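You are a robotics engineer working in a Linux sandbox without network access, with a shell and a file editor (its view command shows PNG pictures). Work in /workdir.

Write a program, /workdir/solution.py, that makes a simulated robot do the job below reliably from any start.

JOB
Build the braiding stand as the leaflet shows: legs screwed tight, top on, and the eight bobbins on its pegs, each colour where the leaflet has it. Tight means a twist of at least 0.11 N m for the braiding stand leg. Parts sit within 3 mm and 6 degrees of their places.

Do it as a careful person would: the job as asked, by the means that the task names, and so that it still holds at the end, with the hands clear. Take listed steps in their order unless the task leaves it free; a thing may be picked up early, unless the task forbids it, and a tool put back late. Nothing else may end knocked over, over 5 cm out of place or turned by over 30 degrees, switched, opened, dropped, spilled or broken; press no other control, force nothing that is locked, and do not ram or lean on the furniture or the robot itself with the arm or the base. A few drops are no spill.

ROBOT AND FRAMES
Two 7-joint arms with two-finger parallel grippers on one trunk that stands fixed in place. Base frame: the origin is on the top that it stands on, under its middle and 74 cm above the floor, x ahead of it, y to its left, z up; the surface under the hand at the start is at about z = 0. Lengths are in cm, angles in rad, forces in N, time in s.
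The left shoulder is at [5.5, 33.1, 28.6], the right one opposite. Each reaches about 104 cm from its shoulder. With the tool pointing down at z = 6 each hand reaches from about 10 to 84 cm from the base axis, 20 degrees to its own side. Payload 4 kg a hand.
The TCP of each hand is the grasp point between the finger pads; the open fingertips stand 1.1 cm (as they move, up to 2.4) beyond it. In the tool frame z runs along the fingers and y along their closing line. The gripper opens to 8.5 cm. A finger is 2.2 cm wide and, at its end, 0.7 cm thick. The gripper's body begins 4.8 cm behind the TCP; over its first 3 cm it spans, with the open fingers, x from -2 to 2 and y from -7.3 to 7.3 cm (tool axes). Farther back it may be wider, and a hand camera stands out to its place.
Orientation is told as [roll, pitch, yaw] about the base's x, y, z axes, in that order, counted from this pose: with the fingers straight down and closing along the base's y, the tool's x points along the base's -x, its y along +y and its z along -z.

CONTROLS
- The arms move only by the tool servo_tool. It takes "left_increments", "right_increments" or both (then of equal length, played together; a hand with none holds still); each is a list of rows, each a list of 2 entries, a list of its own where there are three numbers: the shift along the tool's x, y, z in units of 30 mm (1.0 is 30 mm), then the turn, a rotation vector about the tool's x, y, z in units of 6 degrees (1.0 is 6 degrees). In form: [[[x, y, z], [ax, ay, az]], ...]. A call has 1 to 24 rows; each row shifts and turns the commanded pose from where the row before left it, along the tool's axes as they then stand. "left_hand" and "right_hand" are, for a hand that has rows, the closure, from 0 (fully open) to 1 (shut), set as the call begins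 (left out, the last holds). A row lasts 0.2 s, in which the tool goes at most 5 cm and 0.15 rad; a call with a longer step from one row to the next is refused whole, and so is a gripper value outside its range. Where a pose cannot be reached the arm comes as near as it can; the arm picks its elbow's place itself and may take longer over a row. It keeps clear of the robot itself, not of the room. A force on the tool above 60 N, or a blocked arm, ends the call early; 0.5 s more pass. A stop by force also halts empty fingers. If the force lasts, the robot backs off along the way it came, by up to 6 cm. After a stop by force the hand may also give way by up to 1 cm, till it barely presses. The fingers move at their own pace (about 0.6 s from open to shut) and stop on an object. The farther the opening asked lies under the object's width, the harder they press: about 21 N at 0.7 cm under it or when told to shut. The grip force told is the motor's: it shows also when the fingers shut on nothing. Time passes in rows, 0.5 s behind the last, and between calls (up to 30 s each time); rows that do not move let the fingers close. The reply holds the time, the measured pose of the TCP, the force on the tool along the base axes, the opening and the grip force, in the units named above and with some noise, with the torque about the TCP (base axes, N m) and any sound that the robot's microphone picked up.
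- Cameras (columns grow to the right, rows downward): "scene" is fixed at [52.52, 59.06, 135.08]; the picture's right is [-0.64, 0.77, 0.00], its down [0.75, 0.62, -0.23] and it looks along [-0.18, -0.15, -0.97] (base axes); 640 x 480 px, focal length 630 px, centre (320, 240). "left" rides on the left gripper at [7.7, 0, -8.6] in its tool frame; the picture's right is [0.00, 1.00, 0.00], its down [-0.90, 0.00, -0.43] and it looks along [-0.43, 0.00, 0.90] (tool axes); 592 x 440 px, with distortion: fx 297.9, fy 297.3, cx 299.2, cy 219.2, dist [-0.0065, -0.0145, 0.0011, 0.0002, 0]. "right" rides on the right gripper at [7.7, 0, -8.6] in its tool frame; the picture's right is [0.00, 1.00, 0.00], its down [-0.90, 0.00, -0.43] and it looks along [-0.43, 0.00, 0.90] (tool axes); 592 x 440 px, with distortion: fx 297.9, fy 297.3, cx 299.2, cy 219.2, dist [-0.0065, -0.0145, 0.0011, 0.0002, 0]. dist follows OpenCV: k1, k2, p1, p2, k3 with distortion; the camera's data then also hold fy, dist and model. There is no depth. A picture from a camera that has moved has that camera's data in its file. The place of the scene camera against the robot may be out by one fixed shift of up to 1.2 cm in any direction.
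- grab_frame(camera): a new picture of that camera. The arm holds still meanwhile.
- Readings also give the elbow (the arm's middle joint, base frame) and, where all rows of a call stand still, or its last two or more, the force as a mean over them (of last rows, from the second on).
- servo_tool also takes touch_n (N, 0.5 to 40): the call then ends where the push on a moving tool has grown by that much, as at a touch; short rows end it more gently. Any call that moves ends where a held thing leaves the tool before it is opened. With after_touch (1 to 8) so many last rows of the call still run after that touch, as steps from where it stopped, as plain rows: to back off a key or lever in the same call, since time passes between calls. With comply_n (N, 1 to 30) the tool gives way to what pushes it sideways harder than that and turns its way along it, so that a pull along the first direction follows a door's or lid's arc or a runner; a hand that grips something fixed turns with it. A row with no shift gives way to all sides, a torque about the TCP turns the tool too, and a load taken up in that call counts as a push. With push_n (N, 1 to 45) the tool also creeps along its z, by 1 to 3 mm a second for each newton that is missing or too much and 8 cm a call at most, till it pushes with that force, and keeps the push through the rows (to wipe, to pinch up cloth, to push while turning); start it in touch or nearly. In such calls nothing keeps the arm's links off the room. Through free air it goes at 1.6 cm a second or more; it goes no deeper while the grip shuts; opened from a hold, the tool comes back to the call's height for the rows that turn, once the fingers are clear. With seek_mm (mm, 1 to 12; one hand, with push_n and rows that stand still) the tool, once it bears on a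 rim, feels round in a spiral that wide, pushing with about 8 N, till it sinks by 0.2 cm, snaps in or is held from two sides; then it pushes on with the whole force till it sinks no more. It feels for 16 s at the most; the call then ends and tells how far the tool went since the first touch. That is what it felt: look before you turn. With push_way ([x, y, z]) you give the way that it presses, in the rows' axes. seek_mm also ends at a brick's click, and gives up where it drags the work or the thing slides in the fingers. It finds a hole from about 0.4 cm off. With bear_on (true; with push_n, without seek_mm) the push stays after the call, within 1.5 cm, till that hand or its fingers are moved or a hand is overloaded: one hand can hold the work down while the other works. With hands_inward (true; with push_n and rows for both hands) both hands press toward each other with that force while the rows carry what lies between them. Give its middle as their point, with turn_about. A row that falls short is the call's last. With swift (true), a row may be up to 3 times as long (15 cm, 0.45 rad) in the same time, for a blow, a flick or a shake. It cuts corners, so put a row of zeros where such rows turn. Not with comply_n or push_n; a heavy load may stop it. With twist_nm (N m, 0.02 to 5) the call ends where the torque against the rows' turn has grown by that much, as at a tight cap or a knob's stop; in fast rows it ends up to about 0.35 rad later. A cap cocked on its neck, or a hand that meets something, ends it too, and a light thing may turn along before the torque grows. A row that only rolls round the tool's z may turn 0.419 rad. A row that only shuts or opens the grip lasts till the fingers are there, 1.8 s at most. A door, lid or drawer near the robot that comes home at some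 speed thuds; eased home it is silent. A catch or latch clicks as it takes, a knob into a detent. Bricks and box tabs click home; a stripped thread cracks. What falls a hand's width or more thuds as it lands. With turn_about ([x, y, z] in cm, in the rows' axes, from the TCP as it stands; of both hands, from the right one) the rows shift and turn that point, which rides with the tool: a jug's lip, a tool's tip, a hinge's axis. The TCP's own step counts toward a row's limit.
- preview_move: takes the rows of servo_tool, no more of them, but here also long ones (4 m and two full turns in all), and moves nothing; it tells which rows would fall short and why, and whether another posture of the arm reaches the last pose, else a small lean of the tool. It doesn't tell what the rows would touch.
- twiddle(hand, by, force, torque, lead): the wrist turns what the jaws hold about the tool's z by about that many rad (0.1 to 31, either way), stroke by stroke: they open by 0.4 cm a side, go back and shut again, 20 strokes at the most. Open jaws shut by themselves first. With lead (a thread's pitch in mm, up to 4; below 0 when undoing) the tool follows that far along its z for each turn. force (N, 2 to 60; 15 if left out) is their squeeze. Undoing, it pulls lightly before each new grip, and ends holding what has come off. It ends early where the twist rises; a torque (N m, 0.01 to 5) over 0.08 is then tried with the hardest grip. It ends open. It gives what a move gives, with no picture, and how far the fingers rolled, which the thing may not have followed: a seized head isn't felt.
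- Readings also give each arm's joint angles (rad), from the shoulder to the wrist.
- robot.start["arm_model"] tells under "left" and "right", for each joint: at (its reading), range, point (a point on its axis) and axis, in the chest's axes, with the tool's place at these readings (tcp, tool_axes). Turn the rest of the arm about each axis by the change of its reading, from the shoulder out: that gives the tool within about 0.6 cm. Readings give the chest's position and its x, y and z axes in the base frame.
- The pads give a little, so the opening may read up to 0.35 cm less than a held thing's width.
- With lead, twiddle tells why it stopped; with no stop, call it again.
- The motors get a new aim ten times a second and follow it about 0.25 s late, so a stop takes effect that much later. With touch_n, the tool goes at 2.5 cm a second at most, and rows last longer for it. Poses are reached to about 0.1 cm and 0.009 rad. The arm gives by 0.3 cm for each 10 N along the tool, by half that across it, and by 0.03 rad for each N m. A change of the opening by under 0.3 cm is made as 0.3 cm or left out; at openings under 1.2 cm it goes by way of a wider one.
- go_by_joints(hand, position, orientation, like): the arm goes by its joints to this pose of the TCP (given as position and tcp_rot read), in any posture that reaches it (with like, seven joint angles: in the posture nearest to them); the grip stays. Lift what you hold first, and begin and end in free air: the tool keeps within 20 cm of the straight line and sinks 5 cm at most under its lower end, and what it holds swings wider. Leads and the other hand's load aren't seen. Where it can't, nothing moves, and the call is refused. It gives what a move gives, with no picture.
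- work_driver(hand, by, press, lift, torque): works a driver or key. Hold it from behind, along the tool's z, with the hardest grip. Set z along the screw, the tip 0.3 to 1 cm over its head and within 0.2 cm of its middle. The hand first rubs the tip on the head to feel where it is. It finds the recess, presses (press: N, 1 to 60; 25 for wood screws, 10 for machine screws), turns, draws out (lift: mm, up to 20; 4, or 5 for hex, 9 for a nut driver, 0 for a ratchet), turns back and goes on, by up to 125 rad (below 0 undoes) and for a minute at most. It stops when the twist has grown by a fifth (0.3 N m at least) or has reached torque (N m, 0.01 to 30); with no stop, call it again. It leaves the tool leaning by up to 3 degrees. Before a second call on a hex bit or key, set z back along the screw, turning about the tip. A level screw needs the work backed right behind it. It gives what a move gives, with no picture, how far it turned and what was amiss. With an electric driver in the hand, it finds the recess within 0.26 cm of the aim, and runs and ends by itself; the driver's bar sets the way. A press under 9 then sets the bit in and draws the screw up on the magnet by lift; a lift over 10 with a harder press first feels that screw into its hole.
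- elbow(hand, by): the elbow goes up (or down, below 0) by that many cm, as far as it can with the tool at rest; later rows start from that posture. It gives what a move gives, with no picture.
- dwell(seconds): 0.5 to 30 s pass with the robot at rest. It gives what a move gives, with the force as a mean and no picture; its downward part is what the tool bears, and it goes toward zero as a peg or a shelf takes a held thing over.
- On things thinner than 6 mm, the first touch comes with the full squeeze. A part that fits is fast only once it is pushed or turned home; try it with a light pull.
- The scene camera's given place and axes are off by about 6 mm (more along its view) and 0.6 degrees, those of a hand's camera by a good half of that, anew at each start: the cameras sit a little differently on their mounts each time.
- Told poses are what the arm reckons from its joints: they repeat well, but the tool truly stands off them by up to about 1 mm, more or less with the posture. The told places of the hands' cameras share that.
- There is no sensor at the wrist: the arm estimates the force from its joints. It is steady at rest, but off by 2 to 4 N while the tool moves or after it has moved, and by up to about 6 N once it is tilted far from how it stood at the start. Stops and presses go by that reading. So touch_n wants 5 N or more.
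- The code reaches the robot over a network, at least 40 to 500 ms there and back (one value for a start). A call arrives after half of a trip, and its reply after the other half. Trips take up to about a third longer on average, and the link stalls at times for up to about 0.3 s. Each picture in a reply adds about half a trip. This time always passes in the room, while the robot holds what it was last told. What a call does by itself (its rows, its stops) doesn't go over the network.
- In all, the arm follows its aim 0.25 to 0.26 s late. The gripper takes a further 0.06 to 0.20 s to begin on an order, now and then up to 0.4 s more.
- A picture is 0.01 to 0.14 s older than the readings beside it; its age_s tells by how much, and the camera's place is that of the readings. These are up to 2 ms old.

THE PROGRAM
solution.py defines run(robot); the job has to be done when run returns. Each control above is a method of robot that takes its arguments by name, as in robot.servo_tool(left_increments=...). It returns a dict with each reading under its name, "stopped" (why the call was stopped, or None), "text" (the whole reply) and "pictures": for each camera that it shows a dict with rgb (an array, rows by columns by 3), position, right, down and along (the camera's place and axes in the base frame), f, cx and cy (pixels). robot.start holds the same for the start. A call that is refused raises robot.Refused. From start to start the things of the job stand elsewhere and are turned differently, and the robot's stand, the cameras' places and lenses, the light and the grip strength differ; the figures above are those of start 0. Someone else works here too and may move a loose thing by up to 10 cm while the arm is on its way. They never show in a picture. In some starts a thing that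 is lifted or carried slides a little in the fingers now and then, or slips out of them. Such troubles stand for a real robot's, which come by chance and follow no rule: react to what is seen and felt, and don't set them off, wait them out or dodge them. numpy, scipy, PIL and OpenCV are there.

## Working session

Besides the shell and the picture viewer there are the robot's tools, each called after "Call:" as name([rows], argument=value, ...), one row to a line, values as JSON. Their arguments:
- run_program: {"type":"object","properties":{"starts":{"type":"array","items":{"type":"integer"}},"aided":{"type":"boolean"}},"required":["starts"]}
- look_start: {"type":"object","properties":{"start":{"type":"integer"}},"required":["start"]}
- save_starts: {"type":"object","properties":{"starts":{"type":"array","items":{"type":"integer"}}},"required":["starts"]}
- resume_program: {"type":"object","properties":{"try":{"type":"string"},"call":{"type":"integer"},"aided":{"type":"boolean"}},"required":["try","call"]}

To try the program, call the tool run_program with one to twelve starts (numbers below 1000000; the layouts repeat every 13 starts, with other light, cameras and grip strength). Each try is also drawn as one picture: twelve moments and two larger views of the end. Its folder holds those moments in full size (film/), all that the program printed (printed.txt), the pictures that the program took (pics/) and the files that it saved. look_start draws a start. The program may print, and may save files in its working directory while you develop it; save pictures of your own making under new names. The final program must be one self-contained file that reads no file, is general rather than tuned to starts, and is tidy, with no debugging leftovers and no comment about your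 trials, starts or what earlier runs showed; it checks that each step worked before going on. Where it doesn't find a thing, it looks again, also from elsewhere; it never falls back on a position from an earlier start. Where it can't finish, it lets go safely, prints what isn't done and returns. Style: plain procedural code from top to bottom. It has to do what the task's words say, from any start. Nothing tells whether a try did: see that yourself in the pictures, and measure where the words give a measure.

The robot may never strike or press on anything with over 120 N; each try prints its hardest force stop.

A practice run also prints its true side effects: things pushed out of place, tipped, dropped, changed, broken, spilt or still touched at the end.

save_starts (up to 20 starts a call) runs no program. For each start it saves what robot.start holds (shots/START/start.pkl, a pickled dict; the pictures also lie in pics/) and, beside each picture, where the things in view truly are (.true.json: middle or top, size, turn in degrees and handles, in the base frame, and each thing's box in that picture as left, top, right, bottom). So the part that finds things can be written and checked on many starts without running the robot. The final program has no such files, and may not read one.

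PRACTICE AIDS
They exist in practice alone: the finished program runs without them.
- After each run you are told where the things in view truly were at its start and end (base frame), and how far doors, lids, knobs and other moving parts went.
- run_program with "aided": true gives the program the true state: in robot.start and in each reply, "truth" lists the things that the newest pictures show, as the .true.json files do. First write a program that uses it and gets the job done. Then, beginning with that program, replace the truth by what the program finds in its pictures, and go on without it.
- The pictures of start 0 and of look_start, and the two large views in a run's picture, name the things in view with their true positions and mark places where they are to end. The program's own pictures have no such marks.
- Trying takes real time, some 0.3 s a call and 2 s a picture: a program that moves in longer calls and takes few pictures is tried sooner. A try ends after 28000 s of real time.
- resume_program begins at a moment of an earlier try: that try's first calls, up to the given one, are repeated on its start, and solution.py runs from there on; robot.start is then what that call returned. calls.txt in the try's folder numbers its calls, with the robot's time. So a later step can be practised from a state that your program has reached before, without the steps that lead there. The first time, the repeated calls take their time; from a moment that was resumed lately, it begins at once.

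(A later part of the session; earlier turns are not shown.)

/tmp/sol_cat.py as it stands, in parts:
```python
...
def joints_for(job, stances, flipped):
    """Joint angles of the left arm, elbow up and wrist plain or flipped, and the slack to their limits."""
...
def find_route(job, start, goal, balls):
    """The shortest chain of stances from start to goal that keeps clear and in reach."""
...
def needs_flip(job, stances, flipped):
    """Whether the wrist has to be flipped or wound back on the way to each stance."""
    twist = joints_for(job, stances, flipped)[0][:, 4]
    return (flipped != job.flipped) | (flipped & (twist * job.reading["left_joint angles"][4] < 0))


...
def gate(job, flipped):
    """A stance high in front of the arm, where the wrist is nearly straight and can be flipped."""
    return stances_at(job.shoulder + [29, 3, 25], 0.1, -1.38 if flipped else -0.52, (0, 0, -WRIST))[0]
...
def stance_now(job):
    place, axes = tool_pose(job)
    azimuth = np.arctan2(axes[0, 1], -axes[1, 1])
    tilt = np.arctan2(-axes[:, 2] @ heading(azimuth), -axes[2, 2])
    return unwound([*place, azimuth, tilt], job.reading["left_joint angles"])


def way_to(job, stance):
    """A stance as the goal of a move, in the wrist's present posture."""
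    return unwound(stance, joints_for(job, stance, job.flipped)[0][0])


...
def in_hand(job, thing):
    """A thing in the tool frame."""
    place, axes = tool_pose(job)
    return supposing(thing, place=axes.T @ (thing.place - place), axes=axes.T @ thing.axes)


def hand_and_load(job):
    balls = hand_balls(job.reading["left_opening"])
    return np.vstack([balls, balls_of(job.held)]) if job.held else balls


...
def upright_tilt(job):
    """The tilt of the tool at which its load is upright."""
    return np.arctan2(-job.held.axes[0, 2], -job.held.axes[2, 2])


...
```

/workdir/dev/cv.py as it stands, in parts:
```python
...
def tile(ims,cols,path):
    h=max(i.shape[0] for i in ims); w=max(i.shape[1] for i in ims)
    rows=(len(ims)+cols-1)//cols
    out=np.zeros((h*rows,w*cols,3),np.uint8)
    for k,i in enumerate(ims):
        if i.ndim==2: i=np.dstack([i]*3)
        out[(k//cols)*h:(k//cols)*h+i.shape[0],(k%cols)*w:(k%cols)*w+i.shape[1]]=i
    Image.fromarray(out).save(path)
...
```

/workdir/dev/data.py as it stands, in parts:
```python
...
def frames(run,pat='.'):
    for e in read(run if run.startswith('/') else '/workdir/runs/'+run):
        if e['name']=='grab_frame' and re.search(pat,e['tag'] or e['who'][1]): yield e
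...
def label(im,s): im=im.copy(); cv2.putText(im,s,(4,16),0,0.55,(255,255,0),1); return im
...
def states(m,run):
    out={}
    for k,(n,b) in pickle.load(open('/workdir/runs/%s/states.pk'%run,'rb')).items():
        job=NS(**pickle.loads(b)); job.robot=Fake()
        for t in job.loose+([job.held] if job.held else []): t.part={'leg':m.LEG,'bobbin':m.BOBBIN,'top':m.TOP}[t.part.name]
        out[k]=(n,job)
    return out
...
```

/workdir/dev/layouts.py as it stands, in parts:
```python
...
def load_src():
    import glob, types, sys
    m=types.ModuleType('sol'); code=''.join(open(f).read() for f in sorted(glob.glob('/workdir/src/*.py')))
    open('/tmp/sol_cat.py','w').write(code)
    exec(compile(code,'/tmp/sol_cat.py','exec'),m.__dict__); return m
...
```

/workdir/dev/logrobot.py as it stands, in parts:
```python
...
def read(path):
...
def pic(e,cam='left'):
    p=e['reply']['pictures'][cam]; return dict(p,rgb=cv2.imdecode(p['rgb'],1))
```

```bash
cd /workdir; cat src/f_steps.py
```

```text
# ---------------------------------------------------------------- getting ready

def outward(job, place):
    return bearing_of(place - job.shoulder)


def park_right_hand(job):
    place, axes = tool_pose(job, "right")
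    for goal in ([*place[:2], max(place[2], 36)], [35, -30, 42]):
        if not glide(job, np.array(goal, float), axes, step=4, hand="right"):
            raise Trouble("the right hand cannot get out of the way")


def survey(job, aside=0.0):
    """Look over the table from above, and from more places if something is missing."""
    views = []
    for degrees, away, height in LOOKOUTS:
        bearing = np.radians(degrees) + aside
        travel(job, np.array([*(job.shoulder + away * heading(bearing))[:2], height, bearing, 0]))
        if not views:
            set_opening(job, FULL_OPENING)
        views.append(look(job))
        if len(views) in (4, 6, 8):
            missing = take_stock(job, views)
            if missing is None:
                return views
    raise Trouble("cannot find a " + missing)


def get_bearings(job):
    """Find all parts, then put the camera right with close views of the foot."""
    views = survey(job)
    job.tray = [bobbin.place for bobbin in loose(job, BOBBIN)]
    for side, tilt, back in ((-1.2, 0.0, 14), (0, 0.35, 15), (1.2, 0.0, 14)):
        stances = stances_at(job.foot.place + FOOT_H * UP, outward(job, job.foot.place) + side, tilt, (-3, 0, back))
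        if room_at(job, stances, FULL_OPENING, 0, False)[0] > 0.3:
            travel(job, stances[0])
            views.append(look(job))
    calibrate(job, views)


def read_leaflet(job):
    for stance in READING_STANCES:
        travel(job, np.array(stance))
        plan = read_plan(look(job))
        if plan:
            job.plan = plan
            return
    raise Trouble("the leaflet cannot be read")


def roomy_place(job):
    """Where the foot should stand, a little farther from the arm if need be, for the hand to get at its rear pegs."""
    others = [thing for thing in job.loose if thing.part is not LEG]

    def worth(way):
        then = supposing(job, foot=supposing(job.foot, place=job.foot.place + way), loose=others,
                         built={("leg", hole) for hole in HOLE_ORDER})
        room = min(peg_room(then, peg_stances(then, peg, BOBBIN_TILTS[1:5])).max() for peg in (3, 4))
        apart = [[np.linalg.norm((thing.place - foot.place)[:2]) for thing in others] for foot in (job.foot, then.foot)]
        wanted = [FOOT_R + (8.3 if thing.part is TOP else 5) for thing in others]
        crowding = (np.minimum(wanted, apart[0]) - apart[1]).max(initial=0)
        return min(room, 0.6) - 0.03 * np.linalg.norm(way) - 0.2 * crowding

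    ways = [length * job.foot.axes @ heading(side) for length in (0, 2, 3.5) for side in (np.pi / 8, -np.pi / 8)]
    return job.foot.place + max(ways, key=worth)


def draw_foot(job, goal):
    """Slide the foot to this place by the peg that points there."""
    way = goal - job.foot.place
    print("pull", way.round(2))  # dev
    if np.linalg.norm(way) < 1:
        return
    peg = (seats(job, BOBBIN) @ way).argmax()
    set_opening(job, 3)
    travel(job, np.array([*seats(job, BOBBIN)[peg, :2], PEG_TOP + 4.7, bearing_of(way), 0]))
    see_foot(job)
    reach(job, np.array([*seats(job, BOBBIN)[peg, :2], PEG_TOP + 0.7, bearing_of(way), 0]))
    set_opening(job, 0)
    shift(job, way, step=0.6, rest=1)
    set_opening(job, 3)
    shift(job, 6 * UP, step=2.5)
    job.foot.place = goal - 0.4 * way / np.linalg.norm(way)
    see_foot(job, 0.2)


# ---------------------------------------------------------------- picking and placing

def see_foot(job, turns=0.07):
    """Measure the foot anew from where the hand is, and the load too."""
    view = look(job)
    if job.held:
        fit_load(job, view)
    foot = fit_foot(job, [view], job.foot, turns, 10, 0.3)
    job.foot = foot or find_foot(job, [view]) or job.foot
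    if foot is None:
        raise Trouble("the foot is not where it was")
    return view


def reach(job, stance):
    """Go the last, short way to a grip; a fingertip may come to rest on the tray's rim just before."""
    place, axes = pose_of(stance)
    if glide(job, place, axes, step=1.3, touch_n=14):
        settle(job, place, axes, within=0.08)
    elif np.linalg.norm(tool_pose(job)[0] - place) > 0.8:
        raise Trouble("something is in the way of the fingers")


def holding(job):
    return job.held is not None and job.reading["left_opening"] > job.held.part.width - 0.5


def grips_across(thing, point, tilts, offset):
    """The stances that grip a round thing across at this point, so that it is upright at one of these tilts."""
    axis = thing.axes[:, 2]
    stances = stances_at(point, ALL_ROUND if stands(thing) else bearing_of(axis) + np.array([0, np.pi]), tilts)
    stances[:, 4] += np.arctan2(heading(stances[:, 3]) @ axis, axis[2]) * (not stands(thing))
    stances[:, :3] -= axes_of(stances) @ offset
    return stances


def upright_tilt(job):
    """The tilt of the tool at which its load is upright."""
    return np.arctan2(-job.held.axes[0, 2], -job.held.axes[2, 2])


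def take(job, thing, stance, flipped):
    """Grip a loose thing at this stance, put right by a close look, and lift it."""
    part, rest = thing.part, without(job, thing)
    set_opening(job, part.opening)
    travel(job, raised(stance, part.lift), flipped)
    seen = fit_thing(job, [look(job)], thing, patch(thing.place, 0.8, 0.12), thing.axes, obstacles(rest))
    if seen.found < 0.36:
        raise Trouble(f"the {part.name} is not where it was")
    change = seen.axes @ thing.axes.T
    place = seen.place + change @ (stance[:3] - thing.place)
    stance = np.array([*place, stance[3] + turn_between(UPRIGHT, change)[2], stance[4]])
    settle(job, *pose_of(raised(stance, part.lift)), within=0.2)
    reach(job, stance)
    job.loose = rest.loose
    set_opening(job, part.width - 0.8)
    if abs(job.reading["left_opening"] - part.width) > 0.5:
        raise Trouble(f"the fingers did not close on the {part.name}")
    job.held = supposing(in_hand(job, seen), home=seen, home_stance=stance, home_flipped=flipped)
    if not (shift(job, part.lift * UP) and holding(job)):
        raise Trouble(f"the {part.name} did not come up with the hand")


def release(job, opening, lift):
    job.held = None
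    set_opening(job, opening)
    shift(job, lift * UP, step=1.3)


def put_back(job):
    """Set the load down: a bobbin on the tray if there is room, else where it was taken from."""
    score, stance, flipped = aside_stance(job) if job.held.part is BOBBIN else (-99, None, None)
    if score < -20:
        stance = stances_at(job.held.home.place, *job.held.home_stance[3:], job.held.place)[0]
        flipped = job.held.home_flipped
    part = job.held.part
    travel(job, raised(stance, part.lift), flipped)
    settle(job, *pose_of(raised(stance, part.lift)))
    shift(job, -(part.lift + 0.6) * UP, step=0.5, touch_n=9)
    release(job, part.opening, part.lift)


def line_up(job, spot):
    """Measure foot and load anew, and bring the load's lower end upright to this spot in the foot's frame."""
    see_foot(job)
    thing = load(job)
    fix = np.cross(thing.axes[:, 2], UP) * (0.5 if thing.part is BOBBIN else 1)
    if thing.part is TOP:
        fix = fix + wrap(bearing_of(job.foot.axes[:, 0]) - bearing_of(thing.axes[:, 0]), np.pi / 2) * UP
    end, axes = job.held.place + thing.part.low * job.held.axes[:, 2], turn(fix) @ tool_pose(job)[1]
    settle(job, job.foot.place + job.foot.axes @ spot - axes @ end, axes, [end], within=0.04)


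def insert(job, seat, mouth, depth, enough, force):
    """Lower the load onto its seat, by `depth` from the height of the `mouth`; `enough` of that shows that it is in."""
    part = job.held.part
    spot = part.seats[seat] * [1, 1, 0] + mouth * UP
    line_up(job, spot + 0.7 * UP)
    for miss in range(6):
        line_up(job, spot + 0.5 * UP + 0.12 * (miss > 1) * heading(1.7 * miss))
        shift(job, -(depth + 0.7) * UP, step=0.4, touch_n=force)
        if not holding(job):
            raise Trouble(f"the {part.name} slipped out")
        sunk = mouth - load(job).place[2] - part.low
        print("sunk", round(sunk, 2), "of", depth, job.reading["left_contact_force"], bool(job.reading["stopped"]))  # dev
        if sunk > enough:
            return
        shift(job, (sunk + 0.8) * UP, step=0.6)
    raise Trouble(f"the {part.name} does not go in")


def check_seat(job, part, seat, colour, turns=0.07):
    """Look whether a part that was let go sits where it belongs, and note it as built in if it does."""
    job.built.discard((part.name, seat))
    then = supposing(job, built=job.built | {(part.name, seat)})
    view = see_foot(then, turns)
    job.foot = then.foot
    place = seats(job, part)[seat]
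    seen = fit(job, [view], part.shape, place, job.foot.axes, part.sitting, obstacles(job), (8, 4, 3, 2))
    shown = tint([view], supposing(seen, part=part, colour=colour), seen.place[None], seen.axes[None], obstacles(job))[0]
    print("seat", part.name, round(seen.found, 2), round(seen.sight), round(shown, 2), (seen.place - place).round(2), np.degrees(seen.axes[:2, 2]).round(1))  # dev
    if seen.found < 0.3 or shown < 0.35 or np.linalg.norm(seen.place - place) > part.within:
        raise Trouble(f"the {part.name} does not sit where it belongs")
    job.built = then.built


# ---------------------------------------------------------------- the legs

def leg_grip(job, leg):
    """The best grip on a leg just under its shoulder; a fallen one is taken aslant from that end."""
    point = leg.place - LEG_GRIP * leg.axes[:, 2]
    if stands(leg):
        stances = grips_across(leg, point, np.radians([0, 5, 10, 15, 20]), (0, 0, 0))
        roll = joints_for(job, stances, False)[0][:, 6]
        return choose(without(job, leg), stances, LEG, 0.03 * point[0] - 0.2 * abs(roll) - 1.5 * stances[:, 4], 9)
    tilts = np.radians([22, 26, 30, 34, -42, -48, -54, -60, -66])
    stances = grips_across(leg, point + 0.35 * UP, tilts, (0, 0, 1.45))
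    return choose(without(job, leg), stances, LEG, 9 - np.repeat(abs(tilts), 2))


def pick_leg(job):
    options = [(*leg_grip(job, leg), leg) for leg in loose(job, LEG)]
    score, stance, flipped, leg = max(options, key=lambda option: option[0], default=(-99, None, None, None))
    if score < -20:
        raise Trouble("the hand cannot get at a leg")
    if stands(leg) and shift(job, max(30 - tool_pose(job)[0][2], 0) * UP, step=4):
        go_by_joints(job, raised(stance, 11.5), flipped)
    take(job, leg, stance, flipped)


def start_leg(job, hole):
    """Set the held leg into its insert and turn it in far enough to stand."""
    seat = seats(job, LEG)[hole]
    azimuths = outward(job, seat) + 0.5 + wrap(ALL_ROUND)
    sweep = [stances_at(seat, azimuths - by, upright_tilt(job), job.held.place) for by in (0, 0.5, 1)]
    score, stance, flipped = choose(job, np.array(sweep), LEG, -0.3 * abs(wrap(ALL_ROUND)), 2)
    if score < -20:
        raise Trouble("the hand cannot get the leg to its insert")
    travel(job, raised(stance, 5), flipped)
    insert(job, hole, FOOT_H, STUD - THREAD, 0.4, 6)
    (tool, axes), place = tool_pose(job), load(job).place
    poses = [(place + turn(-by * UP) @ (tool - place) - 0.03 * by * UP, turn(-by * UP) @ axes) for by in np.linspace(0, 1, 9)]
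    send(job, rows_through(poses))
    job.held = None
    job.built.add(("leg", hole))
    set_opening(job, 3.4)


def tighten_leg(job, hole):
    """Turn a standing leg in from above till it takes the twist, rolling the wrist back after each go."""
    seat = seats(job, LEG)[hole]
    stance = np.array([*seat[:2], SEAT - 1.1, outward(job, seat), 0])
    if job.flipped or distance(stance_now(job), way_to(job, stance)) > 16:
        set_opening(job, LEG.opening)
        shift(job, 5 * UP)
        travel(job, raised(stance, 7))
    reach(job, stance)
    for _ in range(5):
        job.reading = job.robot.twiddle(hand="left", by=22, torque=TWIST, force=25, lead=10 * PITCH)
        print("twiddle", job.reading["text"].split("\n")[-3:], job.reading["left_position"], job.reading["left_joint angles"])  # dev
        tight = "torque asked for" in str(job.reading["stopped"])
        set_opening(job, 3.4)
        follow(job, [stance_now(job), way_to(job, stance)])
        if tight:
            break
    shift(job, 7 * UP, step=2.5)
    check_seat(job, LEG, hole, "wood", 0.35)
    if not tight:
        raise Trouble("the leg is not tight yet")


def mount_leg(job, hole):
    if ("leg", hole) not in job.built:
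        if job.held is None:
            pick_leg(job)
        start_leg(job, hole)
    tighten_leg(job, hole)


# ---------------------------------------------------------------- the bobbins

def peg_stances(job, peg, tilts):
    return stances_at(seats(job, BOBBIN)[peg] + BOBBIN_GRIP * UP, ALL_ROUND, tilts, PINCH)


def peg_room(job, stances):
    return room_at(job, stances, 4.2, 4, True)


def merits(job, stances, room):
    """How good these stances for a bobbin are, and their joint angles."""
    joints, slack = joints_for(job, stances, True)
    return np.interp(room, [-0.5, 0, 0.2, 0.5, 0.9], [-50, -3, -1, 0, 0.5]) + slack.clip(max=0.3), joints


def plan_bobbin(job, bobbin, peg, flip_cost=0.0):
    """The best stance to take a standing bobbin such that the same tilt gets it onto this peg, and its score."""
    ends = peg_stances(job, peg, BOBBIN_TILTS)
    starts = grips_across(bobbin, bobbin.place + BOBBIN_GRIP * UP, BOBBIN_TILTS, PINCH)
    if not stands(bobbin):
        return -99, None
    end_merit, end_joints = merits(job, ends, peg_room(without(job, bobbin), ends))
    start_merit, start_joints = merits(job, starts, room_at(without(job, bobbin), starts, BOBBIN.opening, 4, True))
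    end_merit = 1.5 * end_merit - 0.3 * abs(ends[:, 4] + 0.75) - flip_cost * needs_flip(job, ends, True)
    scores = end_merit[:, None] + start_merit - 0.05 * abs(end_joints[:, None] - start_joints).sum(2)
    scores -= 100 * (ends[:, 4, None] != starts[:, 4]) + 3 * (end_joints[:, 4, None] * start_joints[:, 4] < 0)
    return scores.max(), starts[scores.max(0).argmax()]


def stray_grip(job, bobbin):
    """Any grip on a bobbin that lies or stands awkwardly: across it if possible, else by its ends."""
    point, tilts = middle(bobbin) + 0.4 * UP, np.radians(np.arange(-94, 21, 6))
    crosswise = bearing_of(bobbin.axes[:, 2]) + np.array([-1, 1]) * np.pi / 2
    by_ends = stances_at(point, crosswise, np.arange(-1.1, 0.8, 0.1), PINCH)
    options = [(*choose(without(job, bobbin), by_ends, BOBBIN, -3 - 0.3 * abs(by_ends[:, 4])), bobbin)]
    for thing in (bobbin, turned_over(bobbin)):
        stances = grips_across(thing, point, tilts, PINCH)
        bonus = -abs(np.repeat(tilts, len(stances) // len(tilts)) + 0.8)
        options.append((*choose(without(job, bobbin), stances, BOBBIN, bonus), thing))
    return max(options, key=lambda option: option[0])


def open_pegs(job, colours=INKS):
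    return [peg for peg in PEG_ORDER if ("bobbin", peg) not in job.built and job.plan[peg] in colours]


def bobbin_grips(job, colour):
    """The grips on the bobbins of a colour, scored so that a stray one comes first, else the one that leaves
    the easier task for later."""
    peg, *later = open_pegs(job, [colour])
    pair, options = [bobbin for bobbin in loose(job, BOBBIN) if bobbin.colour == colour], []
    for bobbin in pair:
        score, stance = plan_bobbin(job, bobbin, peg, 0.3)
        flipped, thing = True, bobbin
        if score < -10:
            score, stance, flipped, thing = stray_grip(job, bobbin)
            score -= 4
        outlook = sum(max(plan_bobbin(job, other, k)[0], -8) for other in pair if other is not bobbin for k in later)
        stray = not stands(bobbin) or bobbin.place[2] > 1.2
        if score > -20:
            options.append((score + outlook + 20 * stray, stance, flipped, bobbin, thing))
    return options


def pick_bobbin(job):
    """Take a bobbin for the next peg; one that is hemmed in by others has to wait till they are gone."""
    options = next(filter(None, (bobbin_grips(job, job.plan[peg]) for peg in open_pegs(job))), None)
    if options is None:
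        raise Trouble("the hand cannot get at a bobbin")
    score, stance, flipped, bobbin, thing = max(options, key=lambda option: option[0])
    print("plan", bobbin.colour, round(score, 2), stance.round(2), flipped)  # dev
    job.loose = [*without(job, bobbin).loose, thing]
    take(job, thing, stance, flipped)


def held_across(job):
    return abs(job.held.axes[1, 2]) < 0.3


def aside_stance(job):
    """The best stance to set the held bobbin down on a free place of the tray, as nearly upright as can be."""
    free = [place + 1.9 * UP for place in job.tray
            if all(np.linalg.norm((place - middle(thing))[:2]) > 4.5 for thing in job.loose)]
    upright = upright_tilt(job) if held_across(job) else -0.3
    stances = stances_at(free or middle(job.held.home), ALL_ROUND[::2], upright + np.arange(0, 0.6, 0.14), middle(job.held))
    lean = joints_for(job, stances, False)[0][:, 1]
    return choose(job, stances, BOBBIN, -3 * held_across(job) * (stances[:, 4] - upright) - 0.3 * lean, 1)


def mount_bobbin(job, number):
    if len(PEG_ORDER) - len(open_pegs(job)) >= number:
        return
    if job.held is None:
        pick_bobbin(job)
    peg = open_pegs(job, [job.held.colour])[0]
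    stances = stances_at(seats(job, BOBBIN)[peg], ALL_ROUND, upright_tilt(job), job.held.place)
    merit, joints = merits(job, stances, peg_room(job, stances))
    if merit.max() < -10 or not held_across(job) or not -1.2 < upright_tilt(job) < 0.3:
        put_back(job)
        raise Trouble("the bobbin needs another grip")
    merit = 1.5 * merit - 0.3 * needs_flip(job, stances, True) - 0.05 * abs(joints - job.reading["left_joint angles"]).sum(1)
    print("peg", peg, stances[merit.argmax()].round(2), peg_room(job, stances)[merit.argmax()].round(2))  # dev
    travel(job, raised(stances[merit.argmax()], 4), True)
    insert(job, peg, PEG_TOP, PEG_TOP - FOOT_H, 1.2, 9)
    release(job, 4.2, 4.5)
    check_seat(job, BOBBIN, peg, job.plan[peg])


# ---------------------------------------------------------------- the top

def pick_top(job):
    """Take the top by its wall, with one finger in the middle hole and the closing line level."""
    top = loose(job, TOP)[0]
    normal, stances, bonus = top.axes[:, 2], [], []
    for angle in np.radians(np.arange(0, 360, 5)):
        spoke = top.axes @ heading(angle)
        for azimuth in bearing_of(spoke) + np.array([-1, 1]) * np.pi / 2:
            if abs(spoke[2]) < 0.04:
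                stances.append([*(top.place + TOP_GRIP * spoke + TOP_GRIP_Z * normal), azimuth, np.arcsin(normal @ heading(azimuth))])
                bonus.append(-abs(wrap(angle, np.pi / 2)) - 5 * abs(spoke[2]))
    roll = joints_for(job, np.array(stances), False)[0][:, 6]
    score, stance, flipped = choose(without(job, top), np.array(stances), TOP, bonus - 0.15 * abs(roll), postures=[False])
    if score < -20:
        raise Trouble("the hand cannot get at the top")
    take(job, top, stance, flipped)


def mount_top(job, seat):
    if ("top", seat) in job.built:
        return
    if job.held is None:
        pick_top(job)
    azimuths = bearing_of(job.foot.axes[:, 0]) + bearing_of(job.held.axes[:, 0]) + np.arange(4) * np.pi / 2
    stances = stances_at(seats(job, TOP)[seat] + 3.8 * UP, azimuths, upright_tilt(job), job.held.place)
    joints, slack = joints_for(job, stances, False)
    stance = stances[(5 * slack.clip(max=0.3) - 0.15 * abs(joints[:, 6])).argmax()]
    rise = np.array([stance_now(job)] * 2)
    rise[1, 2] = max(rise[1, 2], stance[2])
    if room_at(job, np.linspace(*rise, 9), TOP.width, 0, job.flipped).min() > 0:
        go_round(job, rise[1])
    travel(job, stance)
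    insert(job, seat, SEAT + TENON, TENON, 1.2, 12)
    release(job, TOP.opening, 8)
    check_seat(job, TOP, seat, "wood")


# ---------------------------------------------------------------- the job

def regroup(job, troubles):
    """After a step went wrong: get clear, put a troublesome load down, and see how things stand now."""
    if not holding(job):
        job.held = None
        set_opening(job, job.reading["left_opening"] + 0.8)
    shift(job, 3 * UP)
    if troubles % 4 == 0:
        shift(job, max(32 - tool_pose(job)[0][2], 0) * UP, step=3)
        go_round(job, gate(job, job.flipped))
        go_by_joints(job, gate(job, job.flipped), job.flipped)
    if job.held and troubles > 1 and troubles % 2:
        put_back(job)
    if not job.held:
        survey(job, 0.13 * np.sin(2.4 * (troubles - 1)))


def attempt(job, step, *details):
    """Do a step, and try again if it goes wrong."""
    for troubles in range(TRIES):
        try:
            print("==", step.__name__, details, job.reading["t"], flush=True)  # dev
            if troubles:
                regroup(job, troubles)
            return step(job, *details)
        except (Trouble, job.robot.Refused) as trouble:
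            print(f"Trouble in {step.__name__}: {trouble}")
    raise Trouble(step.__name__ + " keeps failing")


def withdraw(job):
    """Put back what is still held and take the hand away from the work."""
    if holding(job):
        put_back(job)
    travel(job, np.array([*(job.shoulder[:2] + [22, 20]), 38, 0.7, 0]))


def run(robot):
    first_joint, second_joint = robot.start["arm_model"]["left"]["point"][:2]
    job = SimpleNamespace(
        robot=robot, reading=robot.start, flipped=False, held=None, grey=None, mount=np.zeros(6),
        shoulder=np.add(robot.start["chest position"], [*first_joint[:2], second_joint[2]]),
        plan=[None] * 8, foot=None, loose=[], built=set(), rack=[], tray=[])
    to_do = [(mount_leg, hole) for hole in HOLE_ORDER] + [(mount_bobbin, k) for k in range(1, 9)] + [(mount_top, 0)]
    try:
        park_right_hand(job)
        attempt(job, get_bearings)
        attempt(job, read_leaflet)
        attempt(job, draw_foot, roomy_place(job))
        while to_do:
            attempt(job, *to_do[0])
            to_do.pop(0)
        print("The braiding stand is built.")
    except (Trouble, robot.Refused) as trouble:
        print(f"Gave up, since {trouble}. Not done:", ", ".join(f"{step.__name__} {seat}" for step, seat in to_do))
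    try:
        withdraw(job)
    except (Trouble, robot.Refused) as trouble:
        print("The hand could not be withdrawn:", trouble)
```

```bash
cd /workdir; cat dev/devrun.py; cat dev/data.py; ls dev runs
```

```text
import sys,traceback,time,pickle
from logrobot import LogRobot
def go(g,robot,args):
    real=sys.stdout; f=open('out.txt','w'); R=LogRobot(robot); R.max_calls=1300; R.max_wall=2900
    class W:
        bol=True
        def write(s,t):
            if s.bol and t.strip(): f.write('[%d] '%R.n)
            f.write(t); s.bol=t.endswith('\n'); f.flush()
            if t.startswith(('Trouble','Gave up','The braid','The hand','!!')): s.echo=True
            if getattr(s,'echo',0): real.write(t); s.echo=not s.bol
        def flush(s): pass
    sys.stdout=W()
    attempt=g['attempt']; states={}
    def logged(job,step,*d):
        states[(step.__name__,)+tuple(x for x in d if isinstance(x,int))]=(R.n,pickle.dumps({k:v for k,v in vars(job).items() if k not in('robot','reading')}))
        pickle.dump(states,open('states.pk','wb')); R.job=job
        return attempt(job,step,*d)
    g['attempt']=logged
    try:
        if args:
            import inject; inject.install(g,R,args)
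        g['_run'](R)
    except BaseException: traceback.print_exc(file=f); real.write(traceback.format_exc()[-700:])
    finally: f.write('END t=%s calls=%d wall=%.0f\n'%(R.last['t'],R.n,time.time()-R.t0)); f.flush(); sys.stdout=real
import sys,glob; sys.path.insert(0,'/workdir/dev')
from logrobot import *; from cv import *
import re,os
def frames(run,pat='.'):
    for e in read(run if run.startswith('/') else '/workdir/runs/'+run):
        if e['name']=='grab_frame' and re.search(pat,e['tag'] or e['who'][1]): yield e
R13=['013_start%d'%s for s in range(200,212)]; R12=['012_start%d'%s for s in (100,101,102,103,106,108,109,110)]
def named(tr,n): return [t for t in tr if t['name'].endswith(n)]
def label(im,s): im=im.copy(); cv2.putText(im,s,(4,16),0,0.55,(255,255,0),1); return im
from layouts import load_src
from types import SimpleNamespace as NS
class Fake:
    def __init__(s): s.e=None
    def grab_frame(s,camera): return {'pictures':{camera:pic(s.e,camera)}}
PLAN=['red','blue','blue','yellow','yellow','green','green','red']
def newjob():
    return NS(robot=Fake(),reading=None,shoulder=np.array([6,33,28.6]),flipped=False,foot=None,loose=[],rack=[],tray=[],built=set(),tight=set(),grey=None,held=None,mount=np.zeros(6),plan=[None]*8)
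def view_of(m,job,e):
    job.robot.e=e; job.reading=e['reading']; v=m.look(job); v.truth=e['reply'].get('truth'); v.tag=e['tag']; v.n=e['n']; v.reading=e['reading']; return v
def overlay(m,v,shape,place,axes,posts=(),s=1,im=None,col=(0,255,255)):
    if im is None: im=cv2.resize(v.picture['rgb'],None,fx=s,fy=s,interpolation=cv2.INTER_CUBIC)
    _,px,_,c=m.outline(v,shape,place[None],axes[None],posts)
    for p in px[0][c[0]>0]: cv2.circle(im,tuple(int(x) for x in np.round(((p+0.5)*s-0.5)*8)),6,col,-1,cv2.LINE_AA,3)
    return im
def yawed(m,a): return m.turn([0,0,a])
import pickle
def states(m,run):
    out={}
    for k,(n,b) in pickle.load(open('/workdir/runs/%s/states.pk'%run,'rb')).items():
        job=NS(**pickle.loads(b)); job.robot=Fake()
        for t in job.loose+([job.held] if job.held else []): t.part={'leg':m.LEG,'bobbin':m.BOBBIN,'top':m.TOP}[t.part.name]
        out[k]=(n,job)
    return out
R21=['021_start%d'%s for s in range(600,612)]
def later_surveys(m,run):
    """(n, job before take_stock, frames) for each later survey"""
    out=open('/workdir/runs/%s/out.txt'%run).read(); st=states(m,run); es=list(frames(run,'^survey$'))
    for n,built in re.findall(r'\[(\d+)\] stock (\[.*?\]) \[',out):
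        n=int(n)
        if n<20: continue
        job=m.supposing(max((s for s in st.values() if s[0]<=n),key=lambda s:s[0])[1]); job.built=set(eval(built))
        fr=[e for e in es if n-9<=e['n']<=n]
        yield n,job,fr
dev:
README_needed
__pycache__
build.py
cv.py
data.py
devrun.py
drv1.py
ed.py
ev.py
ev2.py
ex.py
final_v1.py
frompics.py
inject.py
kin.py
layouts.py
logrobot.py
reach.py
show.py
src_v1
src_v2a
t409.py
t_cal.py
t_dim.py
t_elbow.py
t_legs.py
t_load.py
t_lying.py
t_mc.py
t_path.py
t_plan.py
t_slips.py
t_stock.py
t_survey.py
t_track.py
x1.py
x2.py
x3.py

runs:
002_start7
003_start0
004_start0
005_start0
006_start0
007_start0
008_start0
009_start0
010_start0
011_start1
011_start3
012_start100
012_start101
012_start102
012_start103
012_start106
012_start108
012_start109
012_start110
013_start200
013_start201
013_start202
013_start203
013_start204
013_start205
013_start206
013_start207
013_start208
013_start209
013_start210
013_start211
014_start300
014_start301
014_start302
014_start303
014_start304
014_start305
014_start306
014_start307
014_start308
014_start309
014_start310
014_start311
015_start300
015_start310
016_start400
016_start401
016_start402
016_start403
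016_start404
016_start405
016_start406
016_start407
016_start408
016_start409
016_start410
016_start411
017_start411
018_start411
019_start500
019_start501
019_start502
019_start503
019_start504
019_start505
019_start506
019_start507
019_start508
019_start509
019_start510
019_start511
020_start400
020_start411
021_start600
021_start601
021_start602
021_start603
021_start604
021_start605
021_start606
021_start607
021_start608
021_start609
021_start610
021_start611
022_start620
022_start621
022_start622
022_start623
022_start624
022_start625
022_start626
022_start627
022_start628
022_start629
022_start630
022_start631
```

```bash
cd /workdir; grep -v "^\[[0-9]*\] \(foot\|bobbin\|top\) " runs/022_start630/out.txt | cut -c1-230 | sed -n 1,90p
```

```text
[2] == get_bearings () 4.1
[9] elbow 2.3 [10.76, 10.52, 36.01] [0.037, -0.374, -0.841, 1.841, -0.276, 1.557, 0.525]
[10] elbow after [10.82, 10.54, 36.0] [0.497, -0.248, -0.618, 1.847, -0.143, 1.499, 0.272] None
[14] calibrate 0.76 [-0.206  0.187 -0.151 -0.003  0.002  0.003]
[14] leg wood [0.71] tint 0.97 308 [ 9.85 19.77 11.16] [-0. -0.  1.]
[14] leg wood [0.61] tint 0.96 186 [ 8.16 13.54 11.16] [ 0. -0.  1.]
[14] leg wood [0.65] tint 0.95 263 [16.05 18.07 11.19] [-0. -0.  1.]
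[14] leg wood [0.62] tint 0.96 239 [14.35 11.88 11.18] [-0. -0.  1.]
[14] leg wood [0.32] tint 0.86 255 [15.72 15.79 14.73] [-0. -0.  1.]
[14] leg wood [0.3] tint 0.86 184 [10.51 13.01 15.93] [ 0.01 -0.    1.  ]
[14] leg wood [0.2] tint 0.96 253 [16.56 13.68  8.62] [-0.02 -0.    1.  ]
[14] leg wood [0.67] tint 0.95 166 [ 8.19 13.52 11.15] [-0.  0.  1.]
[14] leg wood [0.65] tint 0.95 263 [16.04 18.07 11.19] [-0. -0.  1.]
[14] leg wood [0.62] tint 0.96 239 [14.35 11.88 11.18] [ 0. -0.  1.]
[14] leg wood [0.33] tint 0.85 255 [15.72 15.79 14.73] [-0.01 -0.    1.  ]
[14] leg wood [0.33] tint 0.94 170 [10.56 13.   19.72] [-0.01  0.    1.  ]
[14] leg wood [0.65] tint 0.95 263 [16.04 18.07 11.19] [-0. -0.  1.]
[14] leg wood [0.61] tint 0.96 240 [14.35 11.88 11.18] [-0. -0.  1.]
[14] leg wood [0.32] tint 0.86 255 [15.72 15.79 14.71] [-0.01 -0.    1.  ]
[14] leg wood [0.34] tint 0.88 172 [10.55 13.02 21.14] [-0.01  0.01  1.  ]
[14] leg wood [0.64] tint 0.95 216 [14.36 11.88 11.18] [-0. -0.  1.]
[14] leg wood [0.3] tint 0.77 218 [15.27 16.02 14.68] [ 0.02 -0.01  1.  ]
[14] leg wood [0.34] tint 0.88 171 [10.55 13.01 21.14] [-0.01  0.01  1.  ]
[14] stock [] [('lw', [9.8, 19.8, 11.2], 1.0), ('lw', [8.2, 13.5, 11.2], 1.0), ('lw', [16.0, 18.1, 11.2], 1.0), ('lw', [14.4, 11.9, 11.2], 1.0), ('tw', [31.8, 13.5, 0.8], 1.0), ('by', [23.4, 65.4, 2.1], 1.0), ('by', [10.8, 57.5, 2
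[21] calibrate 0.74 [-0.368  0.247 -0.077 -0.002  0.004  0.   ]
[21] == read_leaflet () 44.2
[23] == draw_foot (array([30.50670227, 37.21132209,  0.        ]),) 48.7
[23] pull [ 3.3  -1.17  0.  ]
[32] == mount_leg (1,) 63.2
[32] choose [(np.float64(0.71), [9.84, 19.75, 18.51, 5.03, 0.17], False), (np.float64(-8.95), [9.84, 19.75, 18.51, 3.56, 0.35], True)]
[32] choose [(np.float64(1.01), [8.17, 13.54, 18.5, 4.89, 0.0], False), (np.float64(-8.79), [8.17, 13.54, 18.5, 3.07, 0.35], True)]
[32] choose [(np.float64(1.15), [16.04, 18.05, 18.54, 5.31, 0.09], False), (np.float64(-8.52), [16.04, 18.05, 18.54, 3.7, 0.35], True)]
[32] choose [(np.float64(1.23), [14.35, 11.85, 18.53, 5.1, 0.0], False), (np.float64(-8.48), [14.35, 11.85, 18.53, 0.49, 0.35], True)]
[37] leg wood [0.59] tint 0.91 106 [14.4  11.99 11.18] [ 0. -0.  1.]
[40] choose [(np.float64(0.8), [26.37, 40.68, 18.77, 0.86, -0.0], False), (np.float64(-99.0), [26.37, 40.68, 18.77, 0.86, -0.0], True)]
[43] load 0.6 109 [-0.   -0.03 -0.04] [-0.4 -0.3]
[47] load 0.6 110 [ 0.   -0.02 -0.05] [-0.2 -0.2]
[51] sunk 0.76 of 0.7250000000000001 [-2.3, 1.0, 3.1] False
[57] twiddle ['chest axes: [[1.0, 0.0, 0.0], [0.0, 1.0, 0.0], [0.0, 0.0, 1.0]]', 'fingers rolled: 17.104', 'strokes: 6'] [26.27, 41.31, 18.74] [1.744, -1.105, 0.963, 2.361, 0.827, 1.618, 3.049]
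[59] elbow 8.8 [26.42, 41.04, 18.88] [1.429, -0.67, 1.206, 2.354, 0.679, 1.164, 1.682]
[60] elbow after [26.37, 40.97, 18.87] [0.82, -0.147, 1.108, 2.356, 0.169, 0.862, 2.48] None
[63] twiddle ['fingers rolled: 0.559', 'strokes: 2', 'stopped: the twist at the wrist rose to the torque asked for'] [26.21, 40.83, 18.96] [0.272, -0.082, 0.616, 2.356, 0.058, 0.85, -0.454]
[67] seat leg 0.59 124 0.92 [0.   0.   0.05] [0. 0.]
[67] == mount_leg (0,) 201.7
[67] choose [(np.float64(0.71), [9.84, 19.75, 18.51, 5.03, 0.17], False), (np.float64(-8.95), [9.84, 19.75, 18.51, 3.56, 0.35], True)]
[67] choose [(np.float64(1.02), [8.17, 13.54, 18.5, 4.82, 0.0], False), (np.float64(-8.79), [8.17, 13.54, 18.5, 3.07, 0.35], True)]
[67] choose [(np.float64(1.15), [16.04, 18.05, 18.54, 5.31, 0.09], False), (np.float64(-8.52), [16.04, 18.05, 18.54, 3.7, 0.35], True)]
[72] leg wood [0.68] tint 0.91 111 [16.05 18.18 11.14] [ 0. -0.  1.]
[76] choose [(np.float64(0.8), [33.59, 40.85, 18.78, 0.78, 0.08], False), (np.float64(-99.0), [33.59, 40.85, 18.78, 0.78, 0.08], True)]
[77] !! slip of ('leg', 0) at [29.4 35.2 16.9] tilt 0.0
[79] Trouble in mount_leg: the arm stopped on its way: the held thing left the tool (injected)
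[79] == mount_leg (0,) 223.9
[91] leg wood [0.84] tint 0.97 275 [ 9.87 19.82 11.16] [ 0. -0.  1.]
[91] leg wood [0.76] tint 0.95 145 [ 8.22 13.61 11.16] [ 0. -0.  1.]
[91] leg wood [0.31] tint 0.86 178 [10.55 13.39 16.14] [ 0.01 -0.    1.  ]
[91] leg wood [0.07] tint 0.58 375 [33.27 40.81 11.83] [-0.   -0.01  1.  ]
[91] leg wood [0.23] tint 0.68 206 [26.59 34.   17.03] [0.02 0.   1.  ]
[91] leg wood [0.11] tint 0.65 417 [33.15 33.37 12.89] [-0. -0.  1.]
[91] leg wood [0.79] tint 0.94 127 [ 8.24 13.6  11.16] [-0.  0.  1.]
[91] leg wood [0.35] tint 0.94 171 [10.56 13.4  19.17] [0. 0. 1.]
[91] leg wood [0.36] tint 0.94 170 [10.56 13.39 19.21] [ 0. -0.  1.]
[91] leg wood [0.79, 0.78, 0.59] tint 0.98 339 [32.67 25.29  3.36] [ 0.21 -0.98 -0.07]
[91] stock [('leg', 1)] [('lw', [9.9, 19.8, 11.2], 1.0), ('lw', [8.2, 13.6, 11.2], 1.0), ('tw', [31.8, 13.6, 0.8], 1.0), ('by', [23.3, 65.4, 2.1], 1.0), ('by', [10.8, 57.5, 2.1], 1.0), ('bb', [30.5, 59.4, 2.1], 1.0), ('bb', [16.7,
[91] choose [(np.float64(0.7), [9.88, 19.81, 18.51, 5.03, 0.17], False), (np.float64(-8.95), [9.88, 19.81, 18.51, 3.56, 0.35], True)]
[91] choose [(np.float64(1.02), [8.24, 13.6, 18.51, 4.82, 0.0], False), (np.float64(-8.8), [8.24, 13.6, 18.51, 3.07, 0.35], True)]
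[91] choose [(np.float64(8.58), [34.42, 16.99, 4.09, -1.36, 0.91], False), (np.float64(8.79), [34.45, 16.84, 3.83, 1.78, -1.12], True)]
[96] leg wood [0.7] tint 0.92 119 [32.65 25.19  3.26] [ 0.2  -0.98 -0.07]
[102] Trouble in mount_leg: the leg did not come up with the hand
[102] == mount_leg (0,) 273.4
[116] leg wood [0.84] tint 0.97 276 [ 9.85 19.82 11.15] [ 0. -0.  1.]
[116] leg wood [0.68] tint 0.95 133 [ 8.22 13.61 11.15] [-0.  0.  1.]
[116] leg wood [0.34] tint 0.83 149 [10.9  13.33 13.14] [ 0.01 -0.01  1.  ]
[116] leg wood [0.08] tint 0.55 358 [33.32 40.95 11.94] [ 0. -0.  1.]
[116] leg wood [0.11] tint 0.78 229 [26.35 33.22 11.81] [ 0.   -0.01  1.  ]
[116] leg wood [0.12] tint 0.63 390 [33.49 33.33 11.91] [0.02 0.01 1.  ]
[116] leg wood [0.72] tint 0.94 124 [ 8.22 13.61 11.15] [-0.  0.  1.]
[116] leg wood [0.36] tint 0.81 143 [10.95 13.3  18.33] [ 0.   -0.01  1.  ]
[116] leg wood [0.37] tint 0.81 145 [10.93 13.33 18.34] [-0. -0.  1.]
[116] leg wood [0.79, 0.79, 0.78] tint 0.97 286 [32.12 24.17  3.2 ] [ 0.3  -0.95 -0.06]
[116] stock [('leg', 1)] [('lw', [9.9, 19.8, 11.1], 1.0), ('lw', [8.2, 13.6, 11.1], 1.0), ('tw', [31.9, 13.6, 0.8], 1.0), ('by', [23.2, 65.4, 2.1], 1.0), ('by', [10.7, 57.5, 2.1], 1.0), ('bb', [30.5, 59.4, 2.1], 1.0), ('bb', [16.7
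[116] choose [(np.float64(0.7), [9.87, 19.81, 18.5, 5.03, 0.17], False), (np.float64(-8.95), [9.87, 19.81, 18.5, 3.56, 0.35], True)]
[116] choose [(np.float64(1.01), [8.22, 13.61, 18.5, 4.82, 0.0], False), (np.float64(-8.8), [8.22, 13.61, 18.5, 3.07, 0.35], True)]
[116] choose [(np.float64(8.53), [34.74, 15.87, 3.58, 1.88, -1.25], False), (np.float64(8.81), [34.73, 15.9, 3.68, 1.88, -1.18], True)]
[122] leg wood [0.72] tint 0.92 124 [32.09 23.96  3.2 ] [ 0.3  -0.95 -0.07]
[127] choose [(np.float64(-1.2), [34.32, 41.54, 20.07, 0.78, 0.46], False), (np.float64(0.23), [34.25, 40.09, 20.07, -0.9, 0.46], True)]
[127] Trouble in mount_leg: there is no clear way for the hand
[127] == mount_leg (0,) 332.7
[147] leg wood [0.8] tint 0.97 275 [ 9.87 19.83 11.14] [ 0. -0.  1.]
[147] leg wood [0.78] tint 0.96 188 [ 8.18 13.63 11.15] [ 0.01 -0.    1.  ]
[147] leg wood [0.08] tint 0.67 341 [33.11 40.99 11.88] [0.01 0.   1.  ]
```

```bash
cd /workdir; cat dev/inject.py; cat dev/logrobot.py; cat dev/t_lying.py
```

```text
import numpy as np, pickle
from types import SimpleNamespace as NS
def install(g,R,args):
    """args: key=value; slips leg=1 bobbin=2 top=1 ; only=legs ; lie=1 (lay a bobbin down) ; putback=1"""
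    opt=dict(a.split('=') for a in args)
    rng=np.random.default_rng(int(abs(R.start['pictures']['left']['rgb'][::7,::7].astype(int).sum()))%100000+int(opt.get('seed',0)))
    picks={'leg':set(rng.permutation(4)[:int(opt.get('leg',0))]),'bobbin':set(1+rng.permutation(8)[:int(opt.get('bobbin',0))]),'top':set(range(int(opt.get('top',0))))}
    backs={'leg':{int(rng.integers(4))},'bobbin':{1+int(rng.integers(8))},'top':{0}} if 'putback' in opt else {}
    st=NS(rows=None,step=None,injected=0,back=False,surveys=0)
    attempt=g['attempt']
    def att(job,step,*d):
        name=step.__name__[6:]; st.surveys=0; st.injected=0
        if opt.get('only')=='legs' and name in('bobbin','top'): return
        if opt.get('only')=='nobobbins' and name=='bobbin': return
        if opt.get('only')=='bobbins' and name in('leg','top'): return
        st.arm=name in picks and d[0] in picks[name]; st.back=name in backs and d[0] in backs[name]; st.step=(name,d[0] if name in picks else None)
        if name=='top' and getattr(st,'failed',0): return
        try: return attempt(job,step,*d)
        except g['Trouble'] as t:
            if name not in('leg','bobbin') or job.held or getattr(st,'failed',0)>1: raise
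            print('!! FAILED',st.step); st.failed=getattr(st,'failed',0)+1
    g['attempt']=att
    send=g['send']
    def snd(job,rows,hand='left',**o):
        if job.held and st.arm and not o:
            if st.rows is None: st.rows=int(rng.uniform(float(opt.get('lo',3)),float(opt.get('hi',20))))
            if st.rows<len(rows):
                if st.rows: send(job,rows[:st.rows])
                w=job.held.part.width; th=g['load'](job)
                print('!! slip of',st.step,'at',g['middle'](th).round(1),'tilt',np.degrees(np.arccos(th.axes[2,2].clip(-1,1))).round())
                send(job,[g['STILL']],left_hand=1-(w+0.7)/8.5); send(job,[g['STILL']]*2)
                z=g['tool_pose'](job)[0][2]
                job.reading=dict(job.reading,stopped='the held thing left the tool (injected)',left_opening=w-0.8); st.arm=False; st.rows=None; st.injected=1
                return False
            st.rows-=len(rows)
        return send(job,rows,hand,**o)
    g['send']=snd
    tighten=g['tighten_leg']
    def tl(job,hole):
        if getattr(st,'skip',0): st.skip=0; return
        return tighten(job,hole)
    g['tighten_leg']=tl
    insert=g['insert']
    def ins(job,*a):
        if st.back:
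            st.back=False; print('!! put back',st.step); g['put_back'](job); raise g['Trouble']('injected put back')
        return insert(job,*a)
    g['insert']=ins
    survey=g['survey']
    def sur(job,*a):
        try: return survey(job,*a)
        except g['Trouble'] as t:
            if 'cannot find' in str(t):
                tr=R.grab_frame(camera='scene').get('truth',[]); kit=[x for x in tr if x['name'].startswith('braiding')]
                print('!! scene:',[(x['name'][-6:],x['centre'],x['tilt']) for x in kit if x['tilt'] or x['centre'][2]<0 or x['name'].endswith('top')])
                st.surveys+=1
                if st.surveys>=2 or any(x['centre'][2]<-20 and x['name'].endswith(st.step[0]) for x in kit):
                    if st.step[0]=='bobbin':
                        k=next(k for k in g['open_pegs'](job) if g['lacking'](job,g['BOBBIN'],job.plan[k])); print('!! FAKING',k); job.built.add(('bobbin',k))
                    elif st.step[0]=='leg': print('!! FAKING',st.step); job.built.add(st.step); st.failed=1; st.skip=1
                    else: raise SystemExit('lost')
            raise
    g['survey']=sur
import pickle, numpy as np, cv2, time, sys
class LogRobot:
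    max_calls=700; max_wall=1700
    def __init__(s,robot,first=0):
        s.first=first
        s.r=robot; s.start=robot.start; s.Refused=robot.Refused; s.n=first; s.f=open('log.pk','wb'); s.last=robot.start; s.truth=robot.start.get('truth'); s.t0=time.time(); s.tag=''
        s.dump('start',{},robot.start)
    def dump(s,name,kw,r):
        d=dict(r)
        if d.get('pictures'):
            d['pictures']={k:dict(v,rgb=cv2.imencode('.png',v['rgb'])[1]) for k,v in d['pictures'].items()}
        fr=sys._getframe(2); who=[]
        while fr and len(who)<6: who.append(fr.f_code.co_name); fr=fr.f_back
        pickle.dump(dict(n=s.n,name=name,kw=kw,reply=d,who=who,tag=s.tag,wall=time.time()-s.t0),s.f); s.f.flush()
    def __getattr__(s,name):
        fn=getattr(s.r,name)
        def call(**kw):
            if s.n>s.first+s.max_calls or time.time()-s.t0>s.max_wall: print('WATCHDOG'); raise SystemExit('watchdog')
            r=fn(**kw); s.n+=1
            if 'truth' in r and r.get('pictures'): s.truth=r['truth']
            if 't' in r: s.last=r
            s.dump(name,kw,r); return r
        return call
def extra(r): return [l for l in r['text'].split('\n') if l and not l.startswith(('left_','right_','chest','t:','left joints','right joints'))]
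def read(path):
    out=[]; last=None
    with open(path if path.endswith('.pk') else path+'/log.pk','rb') as f:
        while True:
            try: e=pickle.load(f)
            except Exception: break
            if 't' in e['reply']: last=e['reply']
            e['reading']=last; out.append(e)
    return out
def pic(e,cam='left'):
    p=e['reply']['pictures'][cam]; return dict(p,rgb=cv2.imdecode(p['rgb'],1))
from data import *
import io,contextlib
m=load_src()
for a in sys.argv[1:]: exec(a,vars(m))
errs=[]
for run in R21:
    seen=set()
    for n,job,fr in later_surveys(m,run):
        tr={tuple(t['centre']):t for e in fr for t in e['reply']['truth'] if t['name'].endswith('braiding bobbin') and 5<t['tilt']<175}
        if not tr or len(fr)!=4: continue
        key=tuple(np.round(list(tr)[0]))
        if sum(k[0]==key for k in seen)>=2: continue
        seen.add((key,n))
        V=[view_of(m,job,e) for e in fr]
        with contextlib.redirect_stdout(io.StringIO()): miss=m.take_stock(job,V)
        for c,t in tr.items():
            b=min(m.loose(job,m.BOBBIN),key=lambda b:np.linalg.norm(m.middle(b)-c)); d=m.middle(b)-c
            print(run[-3:],n,miss,c,t['tilt'],d.round(2),'tilt %.0f'%np.degrees(np.arccos(abs(b.axes[2,2]))),'yaw %.0f'%np.degrees(m.wrap(m.bearing_of(b.axes[:,2])-np.radians(t['yaw'])-np.pi/2,np.pi)),'q %.2f'%b.found,flush=True); errs.append(np.linalg.norm(d))
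print('mean',np.mean(errs).round(2),'max',np.max(errs).round(2))
```

```bash
cd /workdir; export OMP_NUM_THREADS=1; cat > dev/t_630.py <<'E'
from data import *
import io,contextlib,time
m=load_src()
run='022_start630'
st=states(m,run); job=st[('mount_leg',0)][1]
log=read('/workdir/runs/'+run)
job.reading=[e for e in log if e['n']==127][0]['reading']
print(job.reading['left_joint angles'],job.reading['left_position'])
job.flipped=True
ax=np.array([0.3,-0.95,-0.07]); ax/=np.linalg.norm(ax); x=np.cross(ax,m.UP); x/=np.linalg.norm(x)
axes=np.array([x,np.cross(ax,x),ax]).T
leg=NS(part=m.LEG,colour='wood',place=np.array([32.09,23.96,3.2])+8.75*ax+7.5*m.UP,axes=axes)
job.loose=[t for t in job.loose if not(t.part is m.LEG and t.place[0]>15)]
job.held=m.in_hand(job,leg); print(job.held.place,m.upright_tilt(job))
goal=np.array([34.25,40.09,25.07,-0.9,0.46])
print('flip',m.needs_flip(job,goal,True), m.joints_for(job,goal,True))
s=m.stance_now(job); print(s, m.way_to(job,goal))
for g in (m.gate(job,True),goal):
    t=time.time()
    try: r=m.find_route(job,s,m.way_to(job,g),m.hand_and_load(job)); print(np.round(r,2))
    except m.Trouble as e: print(e)
    print(time.time()-t)
E
python dev/t_630.py
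```

```text
[0.829, 1.124, -0.089, 1.318, -2.724, -1.854, 0.208] [34.69, 15.62, 11.08]
[-0.91397743  0.03401262  0.38886315] 0.46493594652314413
flip [False] (array([[ 0.09953297,  0.24762431,  0.        ,  1.8806845 , -2.80951777,
        -1.35743956, -2.46884818]]), array([0.09048223]))
[34.69       15.62       11.08        1.87420803 -1.17600509] [34.25       40.09       25.07        5.38318531  0.46      ]
[[34.69 15.62 11.08  1.87 -1.18]
 [65.25 39.03 47.73  0.1  -1.38]]
0.006238698959350586
there is no clear way for the hand
2.637258291244507
```

```bash
cd /workdir; export OMP_NUM_THREADS=1; cat dev/show.py; cat > dev/t_x.py <<'E'
from data import *
ims=[]
for run in ('022_start621','022_start630'):
    fr=list(frames(run,'^survey$'))
    for e in fr[4:7]: ims.append(label(pic(e)['rgb'],'%s %d'%(run,e['n'])))
cv2.imwrite('v/a.png',tile(ims,3)[...,::-1])
E
python dev/t_x.py
```

```text
import sys; sys.path.insert(0,'/workdir/dev')
from logrobot import *; from cv import *
import re
L=read('/workdir/runs/'+sys.argv[1]); pat=sys.argv[2]; cols=int(sys.argv[3]) if len(sys.argv)>3 else 3; sc=float(sys.argv[4]) if len(sys.argv)>4 else 1
ims=[]
for e in L:
    if e['name']=='grab_frame' and (re.search(pat,e['tag'] or ' '.join(e['who'])) or re.fullmatch(pat,str(e['n']))):
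        im=pic(e,e['kw']['camera'])['rgb'].copy(); im=cv2.resize(im,None,fx=sc,fy=sc,interpolation=cv2.INTER_AREA); cv2.putText(im,'%d %s'%(e['n'],e['tag'] or e['who'][1]),(4,16),0,0.55,(255,255,0),1); ims.append(im)
tile(ims[:24],cols,'/workdir/v/a.png'); print(len(ims))Traceback (most recent call last):
  File "/workdir/dev/t_x.py", line 6, in <module>
    cv2.imwrite('v/a.png',tile(ims,3)[...,::-1])
                          ~~~~^^^^^^^
TypeError: tile() missing 1 required positional argument: 'path'
```

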